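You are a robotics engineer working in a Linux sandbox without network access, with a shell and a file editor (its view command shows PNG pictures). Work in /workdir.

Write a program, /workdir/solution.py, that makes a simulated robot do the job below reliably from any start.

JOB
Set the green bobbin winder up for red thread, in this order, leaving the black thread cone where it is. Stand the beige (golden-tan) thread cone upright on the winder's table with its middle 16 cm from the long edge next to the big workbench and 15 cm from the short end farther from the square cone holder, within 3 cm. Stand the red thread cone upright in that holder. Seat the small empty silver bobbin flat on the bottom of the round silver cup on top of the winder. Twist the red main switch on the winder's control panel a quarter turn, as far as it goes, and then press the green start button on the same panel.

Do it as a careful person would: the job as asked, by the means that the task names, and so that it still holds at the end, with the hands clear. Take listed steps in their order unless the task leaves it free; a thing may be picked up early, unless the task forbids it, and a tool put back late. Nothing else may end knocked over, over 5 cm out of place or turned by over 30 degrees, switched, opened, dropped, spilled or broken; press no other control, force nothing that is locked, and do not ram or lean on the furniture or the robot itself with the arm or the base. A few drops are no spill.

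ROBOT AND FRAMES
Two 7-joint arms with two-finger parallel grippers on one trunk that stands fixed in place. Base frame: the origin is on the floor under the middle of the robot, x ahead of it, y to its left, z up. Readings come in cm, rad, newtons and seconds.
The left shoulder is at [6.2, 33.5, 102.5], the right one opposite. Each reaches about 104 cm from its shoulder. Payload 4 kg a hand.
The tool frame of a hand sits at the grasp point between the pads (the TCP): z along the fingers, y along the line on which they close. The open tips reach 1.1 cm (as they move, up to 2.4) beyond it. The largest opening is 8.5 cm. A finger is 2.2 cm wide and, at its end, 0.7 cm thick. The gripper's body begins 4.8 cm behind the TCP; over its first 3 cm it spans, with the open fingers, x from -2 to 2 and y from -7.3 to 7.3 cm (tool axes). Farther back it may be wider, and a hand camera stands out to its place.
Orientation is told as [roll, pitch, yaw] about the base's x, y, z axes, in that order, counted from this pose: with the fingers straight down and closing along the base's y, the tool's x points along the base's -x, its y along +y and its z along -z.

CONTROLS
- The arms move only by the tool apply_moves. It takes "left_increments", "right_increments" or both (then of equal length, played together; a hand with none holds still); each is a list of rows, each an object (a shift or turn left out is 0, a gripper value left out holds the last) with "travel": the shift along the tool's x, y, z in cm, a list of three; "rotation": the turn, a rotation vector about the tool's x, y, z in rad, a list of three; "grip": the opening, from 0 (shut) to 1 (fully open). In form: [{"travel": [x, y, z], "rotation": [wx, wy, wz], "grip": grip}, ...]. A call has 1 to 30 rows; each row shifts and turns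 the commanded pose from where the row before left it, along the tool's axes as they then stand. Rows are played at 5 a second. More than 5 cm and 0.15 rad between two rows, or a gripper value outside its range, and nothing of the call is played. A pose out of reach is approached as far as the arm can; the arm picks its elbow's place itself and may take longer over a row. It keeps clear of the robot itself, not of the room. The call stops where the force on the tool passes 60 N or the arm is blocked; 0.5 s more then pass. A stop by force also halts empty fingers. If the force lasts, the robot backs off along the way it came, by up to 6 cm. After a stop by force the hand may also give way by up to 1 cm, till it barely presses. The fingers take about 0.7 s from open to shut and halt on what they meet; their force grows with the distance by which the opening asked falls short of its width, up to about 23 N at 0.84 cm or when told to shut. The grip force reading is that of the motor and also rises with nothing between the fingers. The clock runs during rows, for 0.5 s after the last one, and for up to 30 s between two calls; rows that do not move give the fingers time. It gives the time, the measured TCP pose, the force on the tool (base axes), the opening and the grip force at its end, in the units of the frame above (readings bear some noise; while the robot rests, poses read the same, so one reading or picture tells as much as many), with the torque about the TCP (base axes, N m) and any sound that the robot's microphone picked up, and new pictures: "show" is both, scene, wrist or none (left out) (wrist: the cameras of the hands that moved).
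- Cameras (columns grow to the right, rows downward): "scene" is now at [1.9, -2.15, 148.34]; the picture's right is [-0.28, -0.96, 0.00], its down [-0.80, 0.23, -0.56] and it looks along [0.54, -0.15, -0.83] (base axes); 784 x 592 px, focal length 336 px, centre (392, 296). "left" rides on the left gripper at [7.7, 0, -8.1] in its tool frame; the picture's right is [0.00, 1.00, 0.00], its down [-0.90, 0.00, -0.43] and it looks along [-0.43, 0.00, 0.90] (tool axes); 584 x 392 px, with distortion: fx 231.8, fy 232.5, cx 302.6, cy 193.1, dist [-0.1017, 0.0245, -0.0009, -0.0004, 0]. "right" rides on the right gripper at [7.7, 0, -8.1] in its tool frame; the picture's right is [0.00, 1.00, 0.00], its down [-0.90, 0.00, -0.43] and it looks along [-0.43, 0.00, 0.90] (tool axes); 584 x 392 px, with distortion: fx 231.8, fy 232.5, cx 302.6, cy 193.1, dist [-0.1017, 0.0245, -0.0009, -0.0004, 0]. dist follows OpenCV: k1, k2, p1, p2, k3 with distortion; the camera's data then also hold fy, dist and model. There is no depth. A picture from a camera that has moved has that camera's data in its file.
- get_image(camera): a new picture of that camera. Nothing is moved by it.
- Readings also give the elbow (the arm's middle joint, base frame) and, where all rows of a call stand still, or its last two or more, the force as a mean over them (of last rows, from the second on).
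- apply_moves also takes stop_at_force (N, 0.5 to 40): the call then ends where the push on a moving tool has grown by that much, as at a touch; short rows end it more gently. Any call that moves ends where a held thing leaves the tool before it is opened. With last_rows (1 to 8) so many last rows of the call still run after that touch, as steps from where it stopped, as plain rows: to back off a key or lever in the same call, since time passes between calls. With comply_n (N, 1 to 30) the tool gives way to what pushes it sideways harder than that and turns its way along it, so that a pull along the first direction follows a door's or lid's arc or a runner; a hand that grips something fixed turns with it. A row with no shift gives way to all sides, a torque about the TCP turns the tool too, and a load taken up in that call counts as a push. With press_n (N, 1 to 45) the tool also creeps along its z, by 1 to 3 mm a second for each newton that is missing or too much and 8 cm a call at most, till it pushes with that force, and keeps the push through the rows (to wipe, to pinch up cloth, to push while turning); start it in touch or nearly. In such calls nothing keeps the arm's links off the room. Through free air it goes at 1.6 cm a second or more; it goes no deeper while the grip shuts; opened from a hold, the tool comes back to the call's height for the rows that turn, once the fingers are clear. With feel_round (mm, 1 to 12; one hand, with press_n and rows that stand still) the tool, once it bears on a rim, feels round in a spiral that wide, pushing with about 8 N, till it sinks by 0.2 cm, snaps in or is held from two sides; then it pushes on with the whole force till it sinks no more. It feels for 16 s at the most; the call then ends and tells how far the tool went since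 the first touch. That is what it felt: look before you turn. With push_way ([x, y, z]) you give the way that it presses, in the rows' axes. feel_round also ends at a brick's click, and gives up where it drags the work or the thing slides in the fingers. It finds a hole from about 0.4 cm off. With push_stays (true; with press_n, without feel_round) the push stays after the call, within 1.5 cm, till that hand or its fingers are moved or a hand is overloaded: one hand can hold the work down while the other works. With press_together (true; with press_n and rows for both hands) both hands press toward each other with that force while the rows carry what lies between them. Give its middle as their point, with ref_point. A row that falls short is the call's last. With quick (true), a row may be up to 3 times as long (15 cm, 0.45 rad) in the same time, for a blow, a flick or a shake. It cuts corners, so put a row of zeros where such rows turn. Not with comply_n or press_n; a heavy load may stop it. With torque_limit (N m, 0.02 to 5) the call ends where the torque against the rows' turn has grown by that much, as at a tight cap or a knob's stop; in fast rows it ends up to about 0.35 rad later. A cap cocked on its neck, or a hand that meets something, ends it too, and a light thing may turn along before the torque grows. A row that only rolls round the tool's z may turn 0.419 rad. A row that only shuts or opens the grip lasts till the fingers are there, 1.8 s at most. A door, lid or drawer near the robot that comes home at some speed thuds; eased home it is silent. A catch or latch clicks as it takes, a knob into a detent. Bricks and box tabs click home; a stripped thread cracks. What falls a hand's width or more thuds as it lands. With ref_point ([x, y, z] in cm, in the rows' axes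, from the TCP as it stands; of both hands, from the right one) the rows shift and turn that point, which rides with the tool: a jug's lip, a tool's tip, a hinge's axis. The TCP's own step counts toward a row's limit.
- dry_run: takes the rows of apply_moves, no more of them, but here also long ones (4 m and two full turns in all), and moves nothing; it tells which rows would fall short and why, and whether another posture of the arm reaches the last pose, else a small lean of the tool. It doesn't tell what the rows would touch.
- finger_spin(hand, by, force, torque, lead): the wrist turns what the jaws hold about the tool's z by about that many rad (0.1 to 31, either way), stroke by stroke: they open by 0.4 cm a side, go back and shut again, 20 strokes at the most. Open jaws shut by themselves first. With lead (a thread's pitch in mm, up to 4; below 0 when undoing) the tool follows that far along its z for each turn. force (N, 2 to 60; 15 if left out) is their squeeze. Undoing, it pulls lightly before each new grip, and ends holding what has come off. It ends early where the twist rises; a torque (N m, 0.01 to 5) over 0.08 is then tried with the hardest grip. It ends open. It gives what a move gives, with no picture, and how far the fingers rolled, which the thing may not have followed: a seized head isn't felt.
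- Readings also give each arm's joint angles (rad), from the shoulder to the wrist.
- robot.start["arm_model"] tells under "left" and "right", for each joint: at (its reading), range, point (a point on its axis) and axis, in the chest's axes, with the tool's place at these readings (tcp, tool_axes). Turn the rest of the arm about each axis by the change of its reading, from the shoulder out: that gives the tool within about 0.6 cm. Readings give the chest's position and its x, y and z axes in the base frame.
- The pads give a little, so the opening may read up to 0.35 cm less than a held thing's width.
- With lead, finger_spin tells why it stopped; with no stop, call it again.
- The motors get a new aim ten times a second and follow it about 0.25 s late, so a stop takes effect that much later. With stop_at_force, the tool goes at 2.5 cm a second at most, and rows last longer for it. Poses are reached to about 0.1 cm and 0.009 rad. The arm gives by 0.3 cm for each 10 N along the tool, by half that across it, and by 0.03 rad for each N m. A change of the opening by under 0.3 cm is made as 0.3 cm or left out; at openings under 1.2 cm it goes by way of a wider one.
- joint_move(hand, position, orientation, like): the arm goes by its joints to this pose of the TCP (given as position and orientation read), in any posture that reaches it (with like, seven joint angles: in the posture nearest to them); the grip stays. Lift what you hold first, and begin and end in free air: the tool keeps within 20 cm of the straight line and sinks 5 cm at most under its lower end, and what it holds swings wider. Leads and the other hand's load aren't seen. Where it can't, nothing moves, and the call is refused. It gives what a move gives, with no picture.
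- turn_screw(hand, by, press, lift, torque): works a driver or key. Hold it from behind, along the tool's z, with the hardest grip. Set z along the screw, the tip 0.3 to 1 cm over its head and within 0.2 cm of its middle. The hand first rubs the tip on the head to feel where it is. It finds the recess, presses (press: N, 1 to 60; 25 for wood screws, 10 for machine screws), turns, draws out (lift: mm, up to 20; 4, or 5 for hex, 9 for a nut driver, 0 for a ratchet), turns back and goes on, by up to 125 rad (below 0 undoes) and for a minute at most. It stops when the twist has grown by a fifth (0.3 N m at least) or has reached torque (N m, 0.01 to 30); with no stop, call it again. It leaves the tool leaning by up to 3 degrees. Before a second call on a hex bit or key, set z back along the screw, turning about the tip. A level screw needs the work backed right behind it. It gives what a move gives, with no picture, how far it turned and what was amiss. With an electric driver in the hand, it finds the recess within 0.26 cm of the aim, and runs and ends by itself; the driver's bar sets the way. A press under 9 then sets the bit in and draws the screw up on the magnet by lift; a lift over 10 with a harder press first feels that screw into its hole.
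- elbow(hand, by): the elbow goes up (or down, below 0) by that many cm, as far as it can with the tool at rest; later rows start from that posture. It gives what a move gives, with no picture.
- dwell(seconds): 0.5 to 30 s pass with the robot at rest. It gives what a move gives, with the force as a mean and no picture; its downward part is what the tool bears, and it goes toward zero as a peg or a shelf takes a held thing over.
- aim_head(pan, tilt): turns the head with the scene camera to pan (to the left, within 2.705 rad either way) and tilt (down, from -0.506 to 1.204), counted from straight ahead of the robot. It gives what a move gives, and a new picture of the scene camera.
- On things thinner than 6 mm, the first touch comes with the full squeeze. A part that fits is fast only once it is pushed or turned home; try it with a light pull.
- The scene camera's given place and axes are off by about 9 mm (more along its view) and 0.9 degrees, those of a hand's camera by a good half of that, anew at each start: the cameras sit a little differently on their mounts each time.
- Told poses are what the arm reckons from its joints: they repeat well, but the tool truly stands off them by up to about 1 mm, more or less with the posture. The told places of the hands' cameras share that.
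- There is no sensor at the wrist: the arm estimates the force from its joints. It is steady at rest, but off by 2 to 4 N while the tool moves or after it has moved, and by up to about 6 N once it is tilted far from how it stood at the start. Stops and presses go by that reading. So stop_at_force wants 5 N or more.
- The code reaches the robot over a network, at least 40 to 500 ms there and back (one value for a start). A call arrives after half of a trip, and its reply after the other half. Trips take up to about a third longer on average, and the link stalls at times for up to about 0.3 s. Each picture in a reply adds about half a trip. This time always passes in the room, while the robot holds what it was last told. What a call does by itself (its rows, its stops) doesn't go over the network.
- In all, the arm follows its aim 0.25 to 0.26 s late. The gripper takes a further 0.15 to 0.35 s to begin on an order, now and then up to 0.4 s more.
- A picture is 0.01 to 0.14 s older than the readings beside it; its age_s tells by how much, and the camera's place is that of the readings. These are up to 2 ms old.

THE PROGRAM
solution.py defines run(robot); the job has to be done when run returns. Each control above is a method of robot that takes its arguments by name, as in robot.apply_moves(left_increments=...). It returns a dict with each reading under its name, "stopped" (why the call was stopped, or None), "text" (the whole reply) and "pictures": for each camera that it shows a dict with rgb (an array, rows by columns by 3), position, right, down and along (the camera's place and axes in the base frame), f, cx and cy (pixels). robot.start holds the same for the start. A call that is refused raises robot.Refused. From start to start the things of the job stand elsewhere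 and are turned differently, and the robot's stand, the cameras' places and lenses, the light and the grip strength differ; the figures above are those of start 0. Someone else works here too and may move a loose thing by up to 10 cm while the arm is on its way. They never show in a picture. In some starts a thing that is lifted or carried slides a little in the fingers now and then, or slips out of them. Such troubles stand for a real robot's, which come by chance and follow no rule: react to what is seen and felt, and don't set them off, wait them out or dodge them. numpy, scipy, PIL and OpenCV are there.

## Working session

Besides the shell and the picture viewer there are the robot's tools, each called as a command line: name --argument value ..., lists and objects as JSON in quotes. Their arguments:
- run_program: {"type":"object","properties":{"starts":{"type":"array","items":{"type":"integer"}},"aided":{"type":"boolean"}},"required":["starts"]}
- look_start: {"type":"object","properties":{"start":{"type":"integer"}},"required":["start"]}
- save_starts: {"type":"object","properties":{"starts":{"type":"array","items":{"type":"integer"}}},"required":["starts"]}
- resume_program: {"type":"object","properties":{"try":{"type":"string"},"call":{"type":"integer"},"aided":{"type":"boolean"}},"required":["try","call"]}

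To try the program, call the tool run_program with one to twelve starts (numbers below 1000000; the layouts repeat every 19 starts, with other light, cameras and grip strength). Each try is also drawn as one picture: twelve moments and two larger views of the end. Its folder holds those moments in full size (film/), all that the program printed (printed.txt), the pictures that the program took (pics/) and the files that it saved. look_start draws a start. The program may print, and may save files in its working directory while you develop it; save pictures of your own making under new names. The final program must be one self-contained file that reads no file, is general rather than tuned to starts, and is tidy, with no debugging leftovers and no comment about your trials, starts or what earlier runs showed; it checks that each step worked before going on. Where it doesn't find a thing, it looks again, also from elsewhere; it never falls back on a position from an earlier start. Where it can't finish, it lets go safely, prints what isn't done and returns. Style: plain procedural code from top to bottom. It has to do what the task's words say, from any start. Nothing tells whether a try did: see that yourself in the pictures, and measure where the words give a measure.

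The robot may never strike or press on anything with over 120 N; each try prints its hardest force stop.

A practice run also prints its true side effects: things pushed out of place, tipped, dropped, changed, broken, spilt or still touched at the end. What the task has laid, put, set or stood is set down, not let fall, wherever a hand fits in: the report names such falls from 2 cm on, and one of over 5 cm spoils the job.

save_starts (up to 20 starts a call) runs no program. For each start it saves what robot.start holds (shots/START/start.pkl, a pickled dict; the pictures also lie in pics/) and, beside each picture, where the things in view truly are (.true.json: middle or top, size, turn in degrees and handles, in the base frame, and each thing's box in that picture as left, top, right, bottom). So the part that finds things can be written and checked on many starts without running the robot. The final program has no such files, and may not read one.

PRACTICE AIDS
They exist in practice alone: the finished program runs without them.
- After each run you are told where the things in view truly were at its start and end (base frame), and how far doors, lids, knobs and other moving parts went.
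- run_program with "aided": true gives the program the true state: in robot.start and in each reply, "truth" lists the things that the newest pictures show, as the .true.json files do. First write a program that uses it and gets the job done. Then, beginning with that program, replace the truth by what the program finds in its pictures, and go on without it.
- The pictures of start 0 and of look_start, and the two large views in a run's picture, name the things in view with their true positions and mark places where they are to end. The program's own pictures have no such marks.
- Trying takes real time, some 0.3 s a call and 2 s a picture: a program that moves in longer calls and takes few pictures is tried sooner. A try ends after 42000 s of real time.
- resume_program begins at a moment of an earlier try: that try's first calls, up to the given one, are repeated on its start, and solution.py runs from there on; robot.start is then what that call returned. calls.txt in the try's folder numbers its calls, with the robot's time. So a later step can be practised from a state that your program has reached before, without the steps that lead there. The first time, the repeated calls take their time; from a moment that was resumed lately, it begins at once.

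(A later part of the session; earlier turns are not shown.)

```bash
cd /workdir && cat src/a_model.py
```

```text
"""Set the bobbin winder up for red thread.

Lengths are in cm, angles in rad, and poses are 4 x 4 matrices. The table frame has its origin in the middle of the
table's top, x from the holder's end to the far end, y toward the workbench and z up. The dict `job` holds the robot,
its newest readings and all that has been seen so far.
"""
import itertools

import cv2
import numpy as np
from scipy.ndimage import map_coordinates
from scipy.optimize import least_squares
from scipy.sparse.csgraph import dijkstra
from scipy.spatial.transform import Rotation

# The build of the winder and its table, in the table frame.
TABLE_HEIGHT = 78.0
TABLE_HALF = np.array([40.0, 22.0])
BEIGE_PLACE = np.array([TABLE_HALF[0] - 15.0, TABLE_HALF[1] - 16.0, 0.0])
HOLDER = np.array([-30.03, 6.05, 0.5])
CUP = np.array([4.97, -2.88, 3.6])
# The panel frame: origin on the switch's axis, x to the right, y up the panel, z out of it.
PANEL = np.array([[1, 0, 0, -16.7], [0, 0.5, -0.866025, -6.95], [0, 0.866025, 0.5, 8.5], [0, 0, 0, 1]])
BUTTON = np.array([9.4, 0.62, 1.2])
SWITCH_OFF, SWITCH_ON = np.pi / 4, -np.pi / 4

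# Loose things as stacks of (radius, bottom, top) along their own z.
CONE_SHAPE = [(3.5, 0.0, 3.0), (3.2, 3.0, 7.0), (2.85, 7.0, 10.8), (1.0, 10.8, 12.8)]
SHAPES = {"beige": CONE_SHAPE, "red": CONE_SHAPE, "black": CONE_SHAPE, "bobbin": [(1.25, 0.0, 1.4)]}

STEPS = {"beige": "stand the beige cone on the table", "red": "stand the red cone in the holder",
         "bobbin": "seat the bobbin in the cup", "switch": "turn the main switch on", "button": "press the start button"}
# Where each thing goes, and how far off that place it may be put.
PLACES = {"beige": (BEIGE_PLACE, 1.2), "red": (HOLDER, 0.0), "bobbin": (CUP, 0.0)}

FULL_OPENING = 8.5
FINGERS_DOWN = np.diag([-1.0, 1.0, -1.0])
HAND_CAMERA = np.array([[0, -0.9028, -0.4301, 7.7], [1, 0, 0, 0], [0, -0.4301, 0.9028, -8.1], [0, 0, 0, 1]])
LEAST_GAP = 0.25


# ---------------------------------------------------------------- poses

def shift(x=0.0, y=0.0, z=0.0):
    pose = np.eye(4)
    pose[:3, 3] = x, y, z
    return pose


def turn(x=0.0, y=0.0, z=0.0):
    pose = np.eye(4)
    pose[:3, :3] = Rotation.from_rotvec([x, y, z]).as_matrix()
    return pose


def unit(v):
    return v / np.maximum(np.linalg.norm(v, axis=-1, keepdims=True), 1e-9)


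def carry_points(pose, points):
    return np.asarray(points, float) @ pose[:3, :3].T + pose[:3, 3]


def pointing(yaw, tilt):
    """The tool leaning by tilt from straight down toward the heading yaw, with its camera on the upper side."""
    return turn(z=yaw) @ turn(y=-tilt) @ turn(x=np.pi)


def turn_between(a, b):
    """The rotation vectors, in base axes, that take the poses a to the poses b."""
    relative = b[..., :3, :3] @ np.swapaxes(a[..., :3, :3], -1, -2)
    return Rotation.from_matrix(relative.reshape(-1, 3, 3)).as_rotvec().reshape(relative.shape[:-1])


def line_of_poses(a, b, step, step_turn):
    """Even steps from the poses a (left out) to the poses b."""
    way, spin = b[..., :3, 3] - a[..., :3, 3], turn_between(a, b)
    count = max(np.linalg.norm(way, axis=-1).max() / step, np.linalg.norm(spin, axis=-1).max() / step_turn, 1)
    poses = []
    for part in np.linspace(0, 1, int(np.ceil(count)) + 1)[1:]:
        pose = np.array(np.broadcast_arrays(a, b)[0])
        pose[..., :3, :3] = Rotation.from_rotvec(spin * part).as_matrix() @ a[..., :3, :3]
        pose[..., :3, 3] += way * part
        poses.append(pose)
    return poses


# ---------------------------------------------------------------- the arms

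def forward(arm, q):
    """For rows of joint angles: points on the joints' axes, those axes, and the tool's poses."""
    frame = np.broadcast_to(np.eye(4), (len(q), 4, 4))
    points, axes = [], []
    for axis, point, twist, angle in zip(arm["axis"], arm["point"], arm["twist"], (q - arm["at"]).T):
        points.append(frame[:, :3, :3] @ point + frame[:, :3, 3])
        axes.append(frame[:, :3, :3] @ axis)
        angle = angle[:, None, None]
        frame = frame @ (np.eye(4) + np.sin(angle) * twist + (1 - np.cos(angle)) * (twist @ twist))
    return np.stack(points, 1), np.stack(axes, 1), frame @ arm["tool"]


def read_arm(start, hand):
    model = start["arm_model"][hand]
    chest = shift(*start["chest position"])
    chest[:3, :3] = np.transpose(start["chest axes"])
    tool = shift(*model["tcp"])
    tool[:3, :3] = Rotation.from_matrix(np.transpose(model["tool_axes"])).as_matrix()
    arm = {"axis": unit(np.array(model["axis"]) @ chest[:3, :3].T), "point": carry_points(chest, model["point"]),
           "at": np.array(model["at"]), "range": np.array(model["range"]), "tool": chest @ tool,
           "twist": np.zeros((7, 4, 4))}
    for twist, axis, point in zip(arm["twist"], arm["axis"], arm["point"]):
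        twist[:3, :3] = np.cross(np.eye(3), axis)
        twist[:3, 3] = np.cross(point, axis)
    points, axes, tool = (part[0] for part in forward(arm, np.zeros((1, 7))))
    arm["sign"] = np.sign(axes[np.arange(7), [2, 1, 2, 1, 2, 1, 2]])
    arm["shoulder"] = np.array([*points[0, :2], points[1, 2]])
    arm["lengths"] = np.diff([points[1, 2], points[3, 2], points[5, 2], tool[2, 3]])
    arm["straight"] = tool[:3, :3]
    return arm


def settle(arm, q, poses, rounds=3):
    """Bring the tool to the poses by the least joint motion, as the arm itself does. Also tells where that worked."""
    for done in range(rounds + 1):
        points, axes, tool = forward(arm, q)
        miss = np.concatenate([(poses[..., :3, 3] - tool[:, :3, 3]) / 100, turn_between(tool, poses)], 1)
        if done == rounds:
            return q, np.abs(miss).max(1) < 0.002
        rates = np.concatenate([np.cross(axes, tool[:, None, :3, 3] - points) / 100, axes], 2)
        push = np.linalg.solve(np.swapaxes(rates, 1, 2) @ rates + 2e-5 * np.eye(6), miss[..., None])
        q = q + np.clip((rates @ push)[..., 0], -0.5, 0.5)


def ball_joint_angles(frames, flip):
    """The turns about z, y and z that give the frames; flip (1 or -1) picks one of the two ways."""
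    return [np.arctan2(flip * frames[:, 1, 2], flip * frames[:, 0, 2]),
            flip * np.arccos(np.clip(frames[:, 2, 2], -1, 1)),
            np.arctan2(flip * frames[:, 2, 1], -flip * frames[:, 2, 0])]


def postures(arm, poses, swings=(-1.05, -0.7, -0.35, 0.0, 0.35, 0.7, 1.05)):
    """Joint angles that reach the poses with the elbow swung from upright by each swing, and the pose each is for."""
    upper, fore, hand = arm["lengths"]
    lines = poses[:, :3, 3] - hand * poses[:, :3, 2] - arm["shoulder"]
    spans = np.linalg.norm(lines, axis=1)
    near = np.flatnonzero((spans < upper + fore - 0.1) & (spans > abs(upper - fore) + 5))
    cases = np.array(list(itertools.product(near, swings, (1, -1)))).reshape(-1, 3)
    which, swing, flip = cases[:, 0].astype(int), cases[:, 1:2], cases[:, 2]
    if not len(which):
        return np.zeros((0, 7)), which
    span, along = spans[which, None], unit(lines[which])
    side = unit(np.cross(along, [0, 0, 1]))
    reach = (span ** 2 + upper ** 2 - fore ** 2) / (2 * span)
    out = np.cos(swing) * np.cross(side, along) + np.sin(swing) * side
    elbow = reach * along + np.sqrt(upper ** 2 - reach ** 2) * out
    first, second = unit(elbow), unit(lines[which] - elbow)
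    hinge = unit(np.cross(first, second))
    wrist = np.stack([np.cross(hinge, second), hinge, second], 1) @ poses[which, :3, :3] @ arm["straight"].T
    q = np.stack(ball_joint_angles(np.stack([np.cross(hinge, first), hinge, first], 2), np.ones(len(which)))
                 + [np.arccos(np.clip((first * second).sum(1), -1, 1))] + ball_joint_angles(wrist, flip), 1)
    q, reached = settle(arm, q * arm["sign"], poses[which], 4)
    q = (q + np.pi) % (2 * np.pi) - np.pi
    good = reached & (joint_room(arm, q) > 0.12)
    return q[good], which[good]


def joint_room(arm, q):
    return np.minimum(q - arm["range"][:, 0], arm["range"][:, 1] - q).min(-1)


def tip_reach(width):
    """How far the fingertips stand beyond the TCP at this opening."""
    return np.sqrt(32.66 - (width / 2 - 0.55) ** 2) - 3.255


def hand_balls(width):
    """The hand as balls (x, y, z, radius) in the tool frame; the first twelve are the pads."""
    tip, half = tip_reach(width), width / 2
    pads = [(x, s * (half + 0.35), tip - back, 0.45) for s in (-1, 1) for x in (-0.65, 0.65) for back in (0.45, 1.7, 3)]
    links = [(0, s * y, z, r) for s in (-1, 1) for y, z, r in
             [(half + 1.2, tip - 4.6, 1.4), (0.55 * half + 1.3, tip - 7, 2.0), (4.7 + 0.25 * half, tip - 7.4, 1.6),
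              (4.7, -9, 1.9)]]
    body = [(0, 0, -8.7, 3.9), (0, 0, -12.5, 4.3), (0, 0, -17, 4.8), (0, 0, -22, 5.2), (0, 0, -26.5, 5.5),
            (8.4, 0, -9.6, 3.2), (5.5, 0, -12.5, 2.8), (6, -2.8, -17, 3.2), (6, 2.8, -17, 3.2)]
    return np.array(pads + links + body)


def arm_balls(arm, q, width):
    """The middles and radii of the balls that enclose hand and arm, for rows of joint angles."""
    points, _, tool = forward(arm, q)
    balls = hand_balls(width)
    hand = balls[:, :3] @ np.swapaxes(tool[:, :3, :3], 1, 2) + tool[:, None, :3, 3]
    upper = points[:, [1]] + np.array([0.45, 0.63, 0.82, 1.0])[:, None] * (points[:, [3]] - points[:, [1]])
    fore = points[:, [3]] + np.array([0.25, 0.5, 0.75, 1.0])[:, None] * (points[:, [5]] - points[:, [3]])
    return np.concatenate([hand, upper, fore], 1), np.r_[balls[:, 3], 6.0, 6.0, 6.5, 7.5, 6.0, 5.5, 5.5, 6.5]


# ---------------------------------------------------------------- what is in the way

def box(frame, low, high):
    low, high = np.array(low, float), np.array(high, float)
    return np.linalg.inv(frame @ shift(*(low + high) / 2)), (high - low) / 2, 0.0, False


def drum(frame, radius, bottom, top):
    return np.linalg.inv(frame @ shift(z=(bottom + top) / 2)), np.array([radius, 0, (top - bottom) / 2]), 0.0, True


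def rod(a, b, radius):
    a, b = np.array(a, float), np.array(b, float)
    frame = shift(*(a + b) / 2)
    frame[:3, :3] = Rotation.align_vectors([unit(b - a + 1e-6)], [[0, 0, 1]])[0].as_matrix()
    return np.linalg.inv(frame), np.array([0, 0, np.linalg.norm(b - a) / 2]), radius, False


def distance_to(solids, points):
    """The distance from each point to the nearest solid, below zero inside one."""
    flat = np.asarray(points, np.float32).reshape(-1, 3).T
    nearest = np.full(flat.shape[1], 99.0, np.float32)
    for inverse, half, rounding, is_drum in solids:
        local = np.float32(inverse[:3, :3]) @ flat + np.float32(inverse[:3, 3:])
        if is_drum:
            local[0], local[1] = np.hypot(local[0], local[1]), 0
        over = np.abs(local) - np.float32(half)[:, None]
        outside = np.sqrt((np.maximum(over, 0) ** 2).sum(0))
        nearest = np.minimum(nearest, outside + np.minimum(over.max(0), 0) - rounding)
    return nearest.reshape(np.shape(points)[:-1])


def winder_solids(table):
    panel, motor = table @ PANEL, table @ shift(0, 8, 8.5) @ turn(y=np.pi / 2)
    return [box(table, (-22, -6.9, 0), (11.7, 13.2, 3)), box(table, (-11.3, 4.4, 12), (-4.6, 11.4, 17)),
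            box(table, (-21.9, -5, 3), (-2.3, -1.5, 10)), box(panel, (-5.2, -4.8, -2.7), (14.4, 4.9, 0)),
            drum(panel, 2.1, 0, 3.5), drum(panel @ shift(*BUTTON[:2]), 1.75, 0, BUTTON[2]),
            drum(motor, 5.5, -15.7, 1.5), drum(motor, 2.6, 1.5, 3.9)]


def room_solids(table):
    """The space to keep out of around the table: the workbench with its bags, the heel nailer, the stands beyond."""
    nailer = table @ shift(-47, -71, 0) @ turn(z=0.49)
    return [box(table, (-39, 35, -78), (250, 140, 13)), box(table, (-26, 40, 0), (36, 100, 33)),
            box(nailer, (-32, -30, -78), (19, 31, 21)), drum(nailer, 9, 21, 72),
            box(nailer, (-70, -22, 68), (24, 20, 120)), box(nailer, (-60, -18, -78), (-30, 18, 70)),
            box(nailer, (-32, 15, 26), (-14, 46, 64)), box(table, (75, -150, -78), (200, 35, 90))]


def thing_solids(job, without=()):
    return [drum(pose, *part) for name, pose in job["things"].items() if name not in without for part in SHAPES[name]]


def arm_solids(job, hand):
    points, _, tool = (part[0] for part in forward(job["arms"][hand], joints(job, hand)[None]))
    return [rod(points[1], points[3], 7.5), rod(points[3], points[5], 7.0),
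            rod(points[5], carry_points(tool, (0, 0, -14)), 6.5), box(tool, (-4, -7.5, -20), (11.5, 7.5, 2.5))]


def surroundings(job, hand, without=()):
    """All that this arm has to keep clear of, apart from the winder and the table. A missing cone may be anywhere."""
    table = job["table"]
    solids = [box(np.eye(4), (-14, -52, 80), (16, 52, 89.6)), rod((-3, 0, 90), (-3, 0, 140), 5),
              rod((-2, -6, 150), (-2, 6, 150), 10), box(table @ shift(*HOLDER[:2]), (-6, -6, 0), (6, 6, 1.5))]
    solids += [rod(arm["point"][0], arm["shoulder"], 6.5) for arm in job["arms"].values()]
    solids += [solid for other in job["arms"] if other != hand for solid in arm_solids(job, other)]
    if any(cone not in job["things"] for cone in ("beige", "red", "black")):
        solids.append(box(table, (*-TABLE_HALF, 0), (*TABLE_HALF, CONE_SHAPE[-1][2])))
    return solids + room_solids(table) + thing_solids(job, without)


def obstacles(job, hand, without=()):
    return winder_solids(job["table"]) + surroundings(job, hand, without)


def posture_cost(job, hand, q, width, solids):
    """For rows of joint angles: a cost that grows near obstacles and joint limits, and the narrowest gap."""
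    arm = job["arms"][hand]
    middles, radii = arm_balls(arm, q, width)
    gaps = distance_to(solids, middles)
    top = [box(job["table"], (*-TABLE_HALF, -78), (*TABLE_HALF, 0))]
    gaps[:, 12:] = np.minimum(gaps[:, 12:], distance_to(top, middles[:, 12:]))
    gaps -= radii
    room = joint_room(arm, q)
    cost = (4 * np.exp(-np.maximum(gaps, 0) / np.clip(0.4 + 0.25 * radii, 0, 2))).sum(1) ** 0.7
    cost += 6 * np.exp(-np.maximum(room, 0) / 0.12)
    return cost, np.where(room > 0.1, gaps.min(1), -1)


def follow(job, hand, q, corners, width, solids, load=None, cost=None):
    """Work out straight tool moves through the corners from rows of joint angles, with load as balls in the tool frame.

    Gives the joint angles at the end and the highest cost so far, which is infinite where the move can't be made.
    """
    arm = job["arms"][hand]
    q, cost = q.copy(), np.zeros(len(q)) if cost is None else cost.copy()
    alive = np.flatnonzero(np.isfinite(cost))
    for before, corner in zip([forward(arm, q)[2]] + corners, corners):
        before, corner = (np.broadcast_to(pose, (len(q), 4, 4)) for pose in (before, corner))
        for poses in line_of_poses(before, corner, 3.0, 0.2) if len(alive) else []:
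            moved, reached = settle(arm, q[alive], poses[alive], 2)
            here, gap = posture_cost(job, hand, moved, width, solids)
            if load is not None:
                middles = load[alive, :, :3] @ np.swapaxes(poses[alive, :3, :3], 1, 2) + poses[alive, None, :3, 3]
                gap = np.minimum(gap, (distance_to(solids, middles) - load[alive, :, 3]).min(1))
            good = reached & (gap > LEAST_GAP) & (np.abs(moved - q[alive]).max(1) < 0.5)
            q[alive], cost[alive] = moved, np.where(good, np.maximum(cost[alive], here), np.inf)
            alive = alive[good]
            if not len(alive):
                break
    return q, cost


# ---------------------------------------------------------------- moving

def joints(job, hand):
    return np.array(job["now"][hand + "_joint angles"], float)


def tool_pose(reading, hand):
    pose = shift(*reading[hand + "_position"])
    pose[:3, :3] = Rotation.from_euler("xyz", reading[hand + "_orientation"]).as_matrix() @ FINGERS_DOWN
    return pose


def opening(job):
    return job["now"][job["hand"] + "_width"]


def go_straight(job, pose, step=2.5, step_turn=0.1, **options):
    """Move the working hand straight to the pose. Gives why it stopped short, or None."""
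    hand = job["hand"]
    poses = [job["aim"][hand]] + line_of_poses(job["aim"][hand], pose, step, step_turn)
    steps = [np.linalg.inv(a) @ b for a, b in zip(poses, poses[1:])]
    rows = [{"travel": s[:3, 3].tolist(), "rotation": turn_between(np.eye(4), s).tolist()} for s in steps]
    for first in range(0, len(rows), 30):
        job["now"] = job["robot"].apply_moves(**{hand + "_increments": rows[first:first + 30]}, **options)
        if job["now"]["stopped"]:
            break
    reached = tool_pose(job["now"], hand)
    why = job["now"]["stopped"]
    if not why and np.linalg.norm(reached[:3, 3] - pose[:3, 3]) > 1.0:
        why = "fell short"
    job["aim"][hand] = reached if why else pose
    return why


def set_opening(job, width):
    rows = [{"grip": float(np.clip(width / FULL_OPENING, 0, 1))}, {}]
    job["now"] = job["robot"].apply_moves(**{job["hand"] + "_increments": rows})
    if job["now"]["stopped"]:
        job["aim"][job["hand"]] = tool_pose(job["now"], job["hand"])
    return opening(job)


def joint_route(job, hand, goal):
    """Joint angles to pass through on a free way to the goal, or None."""
    arm, start, solids = job["arms"][hand], joints(job, hand), obstacles(job, hand)
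    width = job["now"][hand + "_width"]

    def gap_along(a, b):
        q = a + np.linspace(0, 1, int(np.abs(b - a).max() / 0.04) + 2)[:, None] * (b - a)
        lowest = forward(arm, q)[2][:, 2, 3].min() - TABLE_HEIGHT - 2.5
        return min(posture_cost(job, hand, q, width, solids)[1].min(), lowest)

    def raised(q):
        for height in (8, 16, 26):
            high, reached = settle(arm, q[None], shift(z=height) @ forward(arm, q[None])[2], 8)
            if reached[0]:
                yield high[0]

    at_ends = min(gap_along(start, start), gap_along(goal, goal))
    scatter = np.random.default_rng(0).normal(size=(400, 7)) * np.linspace(0.1, 0.9, 400)[:, None]
    scatter += start + np.resize([0.15, 0.5, 0.85], (400, 1)) * (goal - start)
    scatter = scatter[posture_cost(job, hand, scatter, width, solids)[1] > 3]
    stops = [start, goal, *raised(start), *raised(goal), *scatter[:80]]
    for wanted in (min(2.5, at_ends - 0.3), min(1.2, at_ends - 0.6)):
        if gap_along(start, goal) > wanted:
            return [start, goal]
        outward = [q for q in stops if gap_along(start, q) > wanted]
        inward = [q for q in stops if gap_along(q, goal) > wanted]
        routes = [[start, a, b, goal] for a in outward for b in inward]
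        routes.sort(key=lambda route: np.linalg.norm(np.diff(route, axis=0), axis=1).sum())
        for route in routes[:120]:
            if gap_along(route[1], route[2]) > wanted:
                return route
    return None


def go_by_joints(job, hand, route):
    """Run a joint route in pieces short enough for the tool to stay near a straight line."""
    arm = job["arms"][hand]
    pieces = [(a, b) for a, b in zip(route, route[1:]) if np.abs(b - a).max() > 0.003]
    while pieces:
        a, b = pieces.pop(0)
        first, middle, pose = forward(arm, np.array([a, (a + b) / 2, b]))[2]
        bulge = np.linalg.norm(middle[:3, 3] - (first[:3, 3] + pose[:3, 3]) / 2)
        if bulge > 4.0 or np.abs(b - a).max() > 1.6:
            pieces[:0] = [(a, (a + b) / 2), ((a + b) / 2, b)]
            continue
        angles = Rotation.from_matrix(pose[:3, :3] @ FINGERS_DOWN).as_euler("xyz")
        try:
            job["now"] = job["robot"].joint_move(hand=hand, position=pose[:3, 3].tolist(), orientation=angles.tolist(),
                                                 like=b.tolist())
        except job["robot"].Refused:
            return False
        if job["now"]["stopped"] or np.abs(joints(job, hand) - b).max() > 0.25:
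            job["aim"][hand] = tool_pose(job["now"], hand)
            return False
        job["aim"][hand] = pose
    return True


def go_to_best(job, hand, q, cost):
    """Take the arm to the cheapest of these postures that has a free way to it. Tells whether it got there."""
    cost = cost + 0.5 * np.abs(q - joints(job, hand)).max(1)
    for index in np.argsort(cost)[:6]:
        route = joint_route(job, hand, q[index]) if np.isfinite(cost[index]) else None
        if route is not None and go_by_joints(job, hand, route):
            return True
    return False


def park(job, hand):
    """Take an arm that isn't needed out of the space over the table."""
    arm = job["arms"][hand]
    poses = np.array([shift(*arm["shoulder"][:2], height) @ turn(z=bearing) @ shift(reach) @ pointing(yaw, 0)
                      for bearing in np.radians(np.arange(-75, 76, 15)) for reach in (34, 44) for height in (112, 122)
                      for yaw in (-2.4, 0.0, 2.4)])
    q = np.vstack([postures(arm, poses, (-0.3, 0.0, 0.3))[0], joints(job, hand)])
    cost, gap = posture_cost(job, hand, q, FULL_OPENING, obstacles(job, hand))
    space = [box(job["table"], (-38, -22, 0), (40, 22, 80))]
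    crowding = np.maximum(0, 22 - distance_to(space, arm_balls(arm, q, FULL_OPENING)[0]).min(1))
    if crowding[-1] > crowding[gap > 3].min(initial=99) + 3:
        go_to_best(job, hand, q, np.where(gap > 3, cost + 0.5 * crowding, np.inf))
```

```bash
cd /workdir && cat src/b_vision.py
```

```text
# ---------------------------------------------------------------- pictures

# Ranges of hue (degrees), saturation and brightness in a picture that is balanced for white.
ANY = (-999, 999)
COLOURS = {"red": ((-18, 16), (0.5, 9), (0.19, 9)), "beige": ((22, 48), (0.28, 0.8), (0.2, 9)),
           "yellow": ((32, 60), (0.66, 9), (0.25, 9)), "green": ((112, 162), (0.5, 9), (0.15, 9)),
           "olive": ((45, 110), (0.11, 0.52), (0.12, 0.85)), "black": (ANY, (-9, 0.6), (-9, 0.2)),
           "dark": (ANY, (-9, 0.3), (-9, 0.47)), "pale": (ANY, (-9, 0.22), (0.7, 9))}


def colour_maps(rgb):
    """For each colour, how surely each pixel has it, from 0 to 1; also its shade and how bluish it is."""
    hsv = cv2.cvtColor(cv2.GaussianBlur(rgb, (0, 0), 0.7), cv2.COLOR_RGB2HSV)
    hsv[..., 0] = (hsv[..., 0] + 60) % 360 - 60
    maps = {}
    for colour, ranges in COLOURS.items():
        low, high = np.float32(ranges).T
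        maps[colour] = np.clip(0.5 + np.minimum(hsv - low, high - hsv) / np.float32([8, 0.14, 0.14]), 0, 1).min(2)
    red, green, blue = np.log(rgb + 0.1).transpose(2, 0, 1)
    return {**maps, "silver": 1 - maps["olive"], "shade": red, "tint": blue - (red + green) / 2}


def take_view(job, camera):
    """A new picture without distortion, with its colours, its camera's pose and where the robot hides the room."""
    picture = job["robot"].get_image(camera=camera)["pictures"][camera]
    rgb = np.float32(picture["rgb"])
    darkest = rgb.min(2)
    white = job["whites"].setdefault(camera, rgb[darkest >= np.percentile(darkest, 88)].mean(0))
    lens = np.array([[picture["f"], 0, picture["cx"]], [0, picture.get("fy", picture["f"]), picture["cy"]], [0, 0, 1]])
    wider = lens + [[0, 0, 32], [0, 0, 20], [0, 0, 0]]
    size = (rgb.shape[1] + 64, rgb.shape[0] + 40)
    sources = cv2.initUndistortRectifyMap(lens, np.float64(picture.get("dist", [0] * 5)), None, wider, size, cv2.CV_32F)
    told = shift(*picture["position"])
    told[:3, :3] = np.transpose([picture["right"], picture["down"], picture["along"]])
    view = {"camera": camera, "told": told, "lens": wider,
            "rgb": cv2.remap(rgb / white, *sources, cv2.INTER_LINEAR, borderMode=cv2.BORDER_REPLICATE)}
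    view.update(colour_maps(view["rgb"]))

    columns, rows = np.meshgrid(np.arange(0.5, size[0], 2), np.arange(0.5, size[1], 2))
    rays = unit(np.dstack([columns, rows, np.ones_like(rows)]) @ np.linalg.inv(wider).T)
    free = np.ones(rows.shape, bool)
    for hand, arm in job["arms"].items():
        middles, radii = arm_balls(arm, joints(job, hand)[None], job["now"][hand + "_width"])
        for middle, radius in zip(carry_points(np.linalg.inv(camera_pose(job, view)), middles[0]), radii + 0.5):
            if middle @ middle > (radius + 2) ** 2:
                free &= rays @ middle < np.sqrt(middle @ middle - radius ** 2)
    view["free"] = cv2.resize(np.float32(free), size) * cv2.remap(np.ones_like(darkest), *sources, cv2.INTER_LINEAR)
    return view


def camera_pose(job, view):
    return view["told"] @ job["mounts"][view["camera"]]


def project(job, view, points):
    seen = carry_points(np.linalg.inv(camera_pose(job, view)), points) @ view["lens"].T
    return np.where(seen[..., 2:] > 1, seen[..., :2] / np.maximum(seen[..., 2:], 1), -999)


def sample(image, pixels):
    return map_coordinates(image, [pixels[..., 1], pixels[..., 0]], order=1)


def in_sight(job, view, points, without=()):
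    """Which of the points the picture shows, with neither the robot, the winder nor a loose thing in front."""
    rays = unit(camera_pose(job, view)[:3, 3] - points)
    gaps = distance_to(winder_solids(job["table"]) + thing_solids(job, without),
                       points + np.arange(1.2, 40, 1.2)[:, None, None] * rays)
    return (gaps.min(0) > 0) & (sample(view["free"], project(job, view, points)) > 0.9)


# ---------------------------------------------------------------- matching shapes

def rings(*circles):
    """Points on circles about z, each given as (radius, height)."""
    angles = np.linspace(0, 2 * np.pi, 32, endpoint=False)
    return np.array([(r * np.cos(a), r * np.sin(a), z) for r, z in circles for a in angles])


def lattice(*axes):
    return np.stack(np.meshgrid(*axes, indexing="ij"), -1).reshape(-1, len(axes)).astype(float)


def flat_poses(rows):
    """Poses for rows of x, y and a turn about z."""
    poses = np.tile(np.eye(4), (len(rows), 1, 1))
    poses[:, :3, :3] = Rotation.from_rotvec(rows * [0, 0, 1]).as_matrix()
    poses[:, :2, 3] = rows[:, :2]
    return poses


def spread(poses, points):
    """The points as carried by each of the poses."""
    return points @ np.swapaxes(poses[:, :3, :3], 1, 2) + poses[:, None, :3, 3]


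# The colour of each part, points whose hull is its outline, and how far off that outline its edge may be.
THREAD = rings((3.4, 1.2), (2.58, 10.85))
LOOKS = {"beige": ("beige", THREAD, 0.25), "red": ("red", THREAD, 0.25), "black": ("black", THREAD, 0.3),
         "bobbin": ("metal", rings((1.25, 0.0), (1.25, 1.4)), 0.06), "cup": ("silver", rings((3.65, 0.3), (3.7, 0.7)), 0.17),
         "plate": ("yellow", lattice((-3.1, 3.1), (-3.1, 3.1), (0.1,)), 0.13),
         "button": ("green", rings((1.22, -0.6), (1.22, 0)), 0.1),
         "holder": ("dark", lattice((-5.85, 5.85), (-5.85, 5.85), (-0.5, 0.8)), 0.2)}
LANDMARKS = {"plate": PANEL, "button": PANEL @ shift(*BUTTON), "cup": shift(*CUP), "holder": shift(*HOLDER)}


def outline(job, view, name, pose):
    """Of 60 points around a part's outline, those in sight: in its own frame, with their normals in the picture."""
    corners = LOOKS[name][1]
    pixels = project(job, view, carry_points(pose, corners))
    if (pixels == -999).any():
        return np.zeros((0, 3)), np.zeros((0, 2))
    hull = cv2.convexHull(np.float32(pixels), returnPoints=False)[:, 0]
    hull = np.r_[hull, hull[0]]
    sides = np.diff(pixels[hull], axis=0)
    lengths = np.r_[0, np.cumsum(np.linalg.norm(sides, axis=1))]
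    places = (np.arange(60) + 0.5) / 60 * lengths[-1]
    points = np.transpose([np.interp(places, lengths, axis) for axis in corners[hull].T])
    normals = unit(sides[np.searchsorted(lengths, places) - 1, ::-1] * [1, -1])
    seen = in_sight(job, view, carry_points(pose, points), [name])
    return points[seen], normals[seen]


def edge_strength(view, colour, pixels, normals, blur, on_table):
    """How clearly the colour ends at these pixels, up to 1. Bare metal has any kind of edge, and is bluer than the table."""
    def drop(image, ways):
        return sum(weight * (sample(image, pixels - far * blur * ways) - sample(image, pixels + far * blur * ways))
                   for far, weight in ((0.5, 0.24), (1.0, 0.34), (1.5, 0.27), (2.0, 0.15)))

    if colour != "metal":
        return drop(view[colour], normals)
    across, along = drop(view["shade"], normals), drop(view["shade"], normals[:, ::-1] * [1, -1])
    strength = (across ** 2 - along ** 2) / (across ** 2 + along ** 2 + 0.06 ** 2)
    return 0.65 * strength + 0.35 * np.tanh(drop(view["tint"], normals) / 0.025) if on_table else strength


def middle_of(name, pose):
    return carry_points(pose, LOOKS[name][1].mean(0))


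def best_nudge(job, views, name, pose, axes, nudges, step):
    """Try nudges, about step apart and given in these axes at the part's middle, for the best fit of its outline.

    Gives the fit (1 is perfect), the new pose, and how many whole outlines' worth of the part are in sight.
    """
    colour, _, slack = LOOKS[name]
    frame = shift(*middle_of(name, pose))
    frame[:3, :3] = axes
    poses, strengths = frame @ nudges @ np.linalg.inv(frame) @ pose, []
    for view in views:
        points, normals = outline(job, view, name, pose)
        scale = view["lens"][0, 0] / np.linalg.norm(frame[:3, 3] - view["told"][:3, 3])
        strengths.append(edge_strength(view, colour, project(job, view, spread(poses, points)), normals,
                                       max(1.1, scale * max(0.7 * step, slack)), pose[2, 3] < TABLE_HEIGHT + 0.3))
    strengths = np.concatenate(strengths, 1)
    if strengths.shape[1] < 20:
        return 0.0, pose, 0.0
    return strengths.mean(1).max(), poses[strengths.mean(1).argmax()], strengths.shape[1] / 60


def match(job, views, name, pose, reach, axes=np.eye(3), turning=False):
    """Slide a part along the first two axes, by up to about reach, till its outline fits the pictures best."""
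    size = np.ptp(LOOKS[name][1], axis=0).max()
    step = min(reach / 3, size / 17)
    while True:
        steps = step * np.arange(-round(reach / step), round(reach / step) + 1)
        nudges = flat_poses(lattice(steps, steps, steps[1:-1] * 2 / size if turning else [0]))
        fit, pose, seen = best_nudge(job, views, name, pose, axes, nudges, step)
        if step < 0.04 or not seen:
            return fit, pose, seen
        reach, step = 1.2 * step, 0.4 * step


def match_thing(job, views, name, pose, reach):
    """Match a loose thing. A cone may also lean on something, if that fits clearly better."""
    flat = free = match(job, views, name, pose, reach, turning=not upright(pose))
    if name != "bobbin" and 0.2 < flat[0] < 0.8:
        for step in (0.6, 0.5, 0.4, 0.3, 0.25, 0.2, 0.15, 0.1):
            nudges = np.array([shift(*row[:3]) @ turn(*row[3:] / 5) for row in step * lattice(*[(-1, 0, 1)] * 5)])
            free = best_nudge(job, views, name, free[1], free[1][:3, :3], nudges, step)
    floor = carry_points(free[1], rings((3.5, 0), (2.5, 10.8)))[:, 2].min() - TABLE_HEIGHT
    return free if free[0] > max(flat[0] + 0.15, 0.55) and -0.6 < floor < 4.2 else flat


# ---------------------------------------------------------------- finding the winder

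def rough_table(job, view):
    """The table's pose that best explains the colours in a picture, and how well it does, up to 1."""
    body = lattice(np.arange(-20, 12, 3), np.arange(-6, 13, 3), np.arange(2, 16, 4))
    top = lattice(np.linspace(-38, 38, 14), np.linspace(-20, 20, 9), (0,))
    winder = winder_solids(np.eye(4))
    parts = [("olive", 0.45, body[distance_to(winder, body) < -0.5]), ("pale", 0.35, top[distance_to(winder, top) > 2]),
             ("dark", 0.15, HOLDER + rings((5.3, 0))[::2]), ("red", 0.05, carry_points(PANEL, rings((0.7, 1.5))[::8]))]

    def fits(rows):
        poses = shift(z=TABLE_HEIGHT) @ flat_poses(rows)
        return sum(weight * sample(view[colour], project(job, view, spread(poses, points))).mean(1)
                   for colour, weight, points in parts)

    places = lattice(np.arange(-60, 130, 4), np.arange(-130, 130, 4), (TABLE_HEIGHT + 5,))
    around = places[:, None] + lattice(np.arange(-9, 10, 3), np.arange(-9, 10, 3), (0,))
    near_pale = sample(view["pale"], project(job, view, places[:, None] + rings((19, -5)))).mean(1)
    likely = np.argsort(-sample(view["olive"], project(job, view, around)).mean(1) * (0.2 + near_pale))[:80]
    rows = (places[likely, None] * [1, 1, 0] + lattice([0], [0], np.radians(np.arange(0, 360, 10)))).reshape(-1, 3)
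    for kept, step in ((200, 2.0), (100, 1.5), (40, 1.0), (10, 0.5), (5, 0.25)):
        rows = (rows[np.argsort(-fits(rows))[:kept], None] + step * lattice(*[(-1, 0, 1)] * 3) * [1, 1, 0.03]).reshape(-1, 3)
    return fits(rows).max(), shift(z=TABLE_HEIGHT) @ flat_poses(rows)[fits(rows).argmax()]


def fit_table(job):
    """Fit the table's pose, and how each camera sits on its mount, to all sightings of the landmarks."""
    cameras = list(job["mounts"])

    def unpack(x):
        mounts = {camera: shift(*part[:3]) @ turn(*part[3:]) for camera, part in zip(cameras, x[3:].reshape(-1, 6))}
        return job["table"] @ flat_poses(x[None, :3])[0], mounts

    doubts = np.r_[5, 5, 0.1, np.outer([2 if camera == "scene" else 1 for camera in cameras], [0.4] * 3 + [0.008] * 3).ravel()]

    def misses(x):
        table, mounts = unpack(x * doubts)
        rows = [x]
        for camera, told, point, ray in job["sightings"]:
            seen = carry_points(np.linalg.inv(told @ mounts[camera]) @ table, point)
            rows.append(np.cross(seen, ray) / (0.05 + 0.002 * np.linalg.norm(seen)))
        return np.concatenate(rows)

    job["table"], job["mounts"] = unpack(least_squares(misses, np.zeros(len(doubts)), loss="soft_l1", f_scale=2).x * doubts)


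def sight_landmarks(job, view, reach):
    """Correct the table's pose by the landmarks that the picture shows within reach of their places. Gives their number."""
    earlier = job["sightings"]
    for within in (reach, 0.8):
        new, eye = [], camera_pose(job, view)
        for name, place in LANDMARKS.items():
            fit, pose, seen = match(job, [view], name, job["table"] @ place, within, eye[:3, :3])
            if fit > 0.5 and seen > 0.55:
                new.append((view["camera"], view["told"], place[:3, 3], unit((np.linalg.inv(eye) @ pose)[:3, 3])))
        job["sightings"] = earlier + new
        fit_table(job)
    return len(new)


def find_table(job):
    """Look for the winder's table with the head, turning it as far as needed."""
    best, (pan, tilt) = 0.6, job["now"]["head pan, tilt"]
    for head in [None, (pan, tilt - 0.25), (0.0, 0.9), (-0.8, 0.9), (0.8, 0.9), (-1.6, 0.9), (1.6, 0.9)]:
        if head:
            job["now"] = job["robot"].aim_head(pan=head[0], tilt=head[1])
        view = take_view(job, "scene")
        fit, table = rough_table(job, view)
        if fit > best:
            best, job["table"], job["sightings"] = fit, table, []
            sight_landmarks(job, view, 2.0)
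        if best > 0.73:
            break
    return "table" in job


def look(job, camera):
    """A new picture, which also serves to correct the table's pose."""
    view = take_view(job, camera)
    known = sum(sighting[0] == camera for sighting in job["sightings"])
    sight_landmarks(job, view, 1.2 if known > 5 else 2.0 if known > 1 or camera == "scene" else 4.5)
    return view


def view_from(job, eye, target):
    """Put the hand's camera near the eye point, looking at the target; both are in the table frame."""
    line, poses, costs = np.subtract(target, eye), [], []
    for swing, rise, roll in itertools.product((-0.5, -0.25, 0, 0.25, 0.5), (-0.2, 0, 0.2), (-0.7, 0, 0.7)):
        yaw, tilt = np.arctan2(line[1], line[0]) + swing, np.arctan2(np.hypot(*line[:2]), -line[2]) + rise
        camera = shift(*target) @ pointing(yaw, tilt) @ turn(z=np.pi / 2 + roll) @ shift(z=-np.linalg.norm(line))
        poses.append(job["table"] @ camera @ turn(x=-0.12) @ np.linalg.inv(HAND_CAMERA))
        costs.append(4 * abs(swing) + 8 * abs(rise) + 2 * abs(roll))
    hand = job["hand"]
    q, which = postures(job["arms"][hand], np.array(poses), (-0.7, -0.35, 0.0, 0.35, 0.7))
    if not len(q):
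        return False
    cost, gap = posture_cost(job, hand, q, FULL_OPENING, obstacles(job, hand))
    return go_to_best(job, hand, q, np.where(gap > 3, cost + np.array(costs)[which], np.inf))


# ---------------------------------------------------------------- finding the loose things

# Eye points and targets of the hand's camera. The later ones are used only while something is missing.
VIEWPOINTS = [((-22, -26, 32), (-10, -3, 4)), ((4, -26, 32), (-6, -3, 4)), ((-2, -10, 44), (12, -3, 0)),
              ((4, 6, 38), (24, -2, 0)), ((-8, -20, 30), (2, -14, 0)), ((-14, 20, 42), (0, 14, 0)),
              ((-32, -8, 38), (-24, -4, 0))]
CONE_ON_SIDE = shift(z=2.92) @ turn(y=np.radians(95.3)) @ shift(z=-6.4)


def upright(pose):
    return pose[2, 2] > 0.9


def flat_gap(a, b):
    """The level distance between two poses."""
    return np.linalg.norm((a - b)[..., :2, 3], axis=-1)


def ground(places):
    """The height of what a thing stands on at these places of the table frame."""
    x, y = places[..., 0], places[..., 1]
    return np.select([np.hypot(x - CUP[0], y - CUP[1]) < 3.5, (abs(x - HOLDER[0]) < 6) & (abs(y - HOLDER[1]) < 6),
                      (-22 < x) & (x < 11.7) & (-6.9 < y) & (y < 13.2)], [CUP[2], HOLDER[2], 3.0], 0.0)


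def resting_poses(job, name, on_side):
    """A fine grid of the ways in which a thing may rest on the table or the winder."""
    step = 0.6 if name == "bobbin" else 2.0 if on_side else 1.0
    headings = np.radians(np.arange(0, 360, 20)) if on_side else [0]
    rows = lattice(*(np.arange(-half, half + 0.1, step) for half in TABLE_HALF), headings)
    poses = flat_poses(rows)
    poses[:, 2, 3] = ground(rows)
    poses = job["table"] @ poses @ (CONE_ON_SIDE if on_side else np.eye(4))
    middles = spread(poses, LOOKS[name][1].mean(0, keepdims=True))[:, 0]
    return poses[distance_to(winder_solids(job["table"]), middles) > 0.5]


def cone_likeness(job, views, name, poses):
    """For each pose, how much more of the cone's colour lies within its outline than around it."""
    inside, around = rings((2.8, 2), (2.4, 6), (2, 10))[::5], rings((5.5, -1), (5.5, 6), (4.5, 13))[::5]
    total, seen = 0, 0
    for view in views:
        within, outside = (project(job, view, spread(poses, points)) for points in (inside, around))
        colour = view[name] * view["free"]
        total = total + sample(colour, within).mean(1) - 0.8 * sample(colour, outside).mean(1)
        seen = seen + sample(view["free"], within).mean(1)
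    return total / (seen + 0.5)


def bobbin_likeness(job, views, poses):
    """For each pose, how much a patch of the bobbin's size stands out from the bare top as bluish, shaded metal."""
    inside, around = rings((0.4, 1.4), (0.95, 1.4), (0.95, 0.3))[::3], rings((2.3, 0), (2.9, 0))[::2]
    total, seen = 0, 0
    for view in views:
        within, outside = (project(job, view, spread(poses, points)) for points in (inside, around))
        shade, tint = (cv2.GaussianBlur(view[part], (0, 0), 0.8) for part in ("shade", "tint"))
        plain = np.clip((shade + 1.15) / 0.35, 0, 1) * np.clip((0.3 - np.abs(tint - 0.08)) / 0.08, 0, 1) * view["silver"]
        bare = sample(plain, outside)
        bluer = np.median(sample(tint, within), 1) - (sample(tint, outside) * bare).sum(1) / (bare.sum(1) + 0.01)
        shading = np.subtract(*np.percentile(sample(shade, within), (80, 20), axis=1))
        setting = sample(plain, within).mean(1) ** 4 * np.clip((bare + sample(view["olive"], outside)).mean(1) / 0.7, 0, 1)
        nearness = np.minimum(1, 40 / np.linalg.norm(poses[:, :3, 3] - view["told"][:3, 3], axis=1))
        weight = nearness * in_sight(job, view, poses[:, :3, 3] + [0, 0, 1.4], ["bobbin"])
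        total, seen = total + weight * setting * np.tanh(bluer / 0.06) * np.tanh(shading / 0.15), seen + weight
    return total / (seen + 0.3)


def locate(job, views, name, least):
    """Search the whole table for a thing, and note its pose if that fits the pictures at least so well."""
    found = []
    for on_side in (False,) if name == "bobbin" else (False, True):
        poses = resting_poses(job, name, on_side)
        likeness = bobbin_likeness(job, views, poses) if name == "bobbin" else cone_likeness(job, views, name, poses)
        guesses = [(job["table"] @ shift(*CUP), 0.5, 1.6)] if name == "bobbin" else []
        while len(guesses) < 6:
            guesses.append((poses[likeness.argmax()], likeness.max(), 0.7 if name == "bobbin" else 1.8))
            likeness[flat_gap(poses, guesses[-1][0]) < 3] = -9
        for guess, like, reach in guesses:
            fit, pose, seen = match_thing(job, views, name, guess, reach)
            doubt = 0.9 ** on_side * 0.6 ** sum(flat_gap(pose, empty) < 1.5 for empty in job["missed"][name])
            found.append((fit * np.clip(like / 0.45, 0, 1.2) * seen / (seen + 0.3) * doubt, pose))
    score, pose = max(found, key=lambda entry: entry[0])
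    if score > least:
        job["things"][name] = pose
    return score > least


def survey(job):
    """Look the table over from more and more sides till no thing is missing."""
    views = []
    for viewpoint in VIEWPOINTS:
        if view_from(job, *viewpoint):
            views.append(look(job, job["hand"]))
        last = viewpoint is VIEWPOINTS[-1]
        if len(views) > 2 or views and last:
            overview = [look(job, "scene")]
            for name in [name for name in SHAPES if name not in job["things"]]:
                locate(job, views + overview * (name in ("beige", "red")), name, 0.18 if last else 0.4)
            if len(job["things"]) == len(SHAPES):
                return


def confirm(job, name):
    """Measure a thing anew from where the hand is. If it isn't about where it was thought to be, forget its pose."""
    known = job["things"][name]
    for _ in range(2):
        fit, pose, seen = match_thing(job, [look(job, job["hand"])], name, known, 2.3)
        if fit > (0.38 if flat_gap(pose, known) < 0.8 else 0.56):
            job["things"][name] = pose
            return True
    job["missed"][name].append(job["things"].pop(name))
    return False


def others_moved(job, name):
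    """Check that the other loose things are where they were, and note the new places of those that aren't."""
    views = [look(job, job["hand"]), look(job, "scene")]
    moved = False
    for other, known in list(job["things"].items()):
        near = views[:1] if other == "bobbin" else views
        fit, _, seen = match(job, near, other, known, 0.9)
        if other != name and seen > 0.5 and fit < 0.35 and locate(job, near, other, 0.48):
            moved |= flat_gap(job["things"][other], known) > 1
    return moved
```

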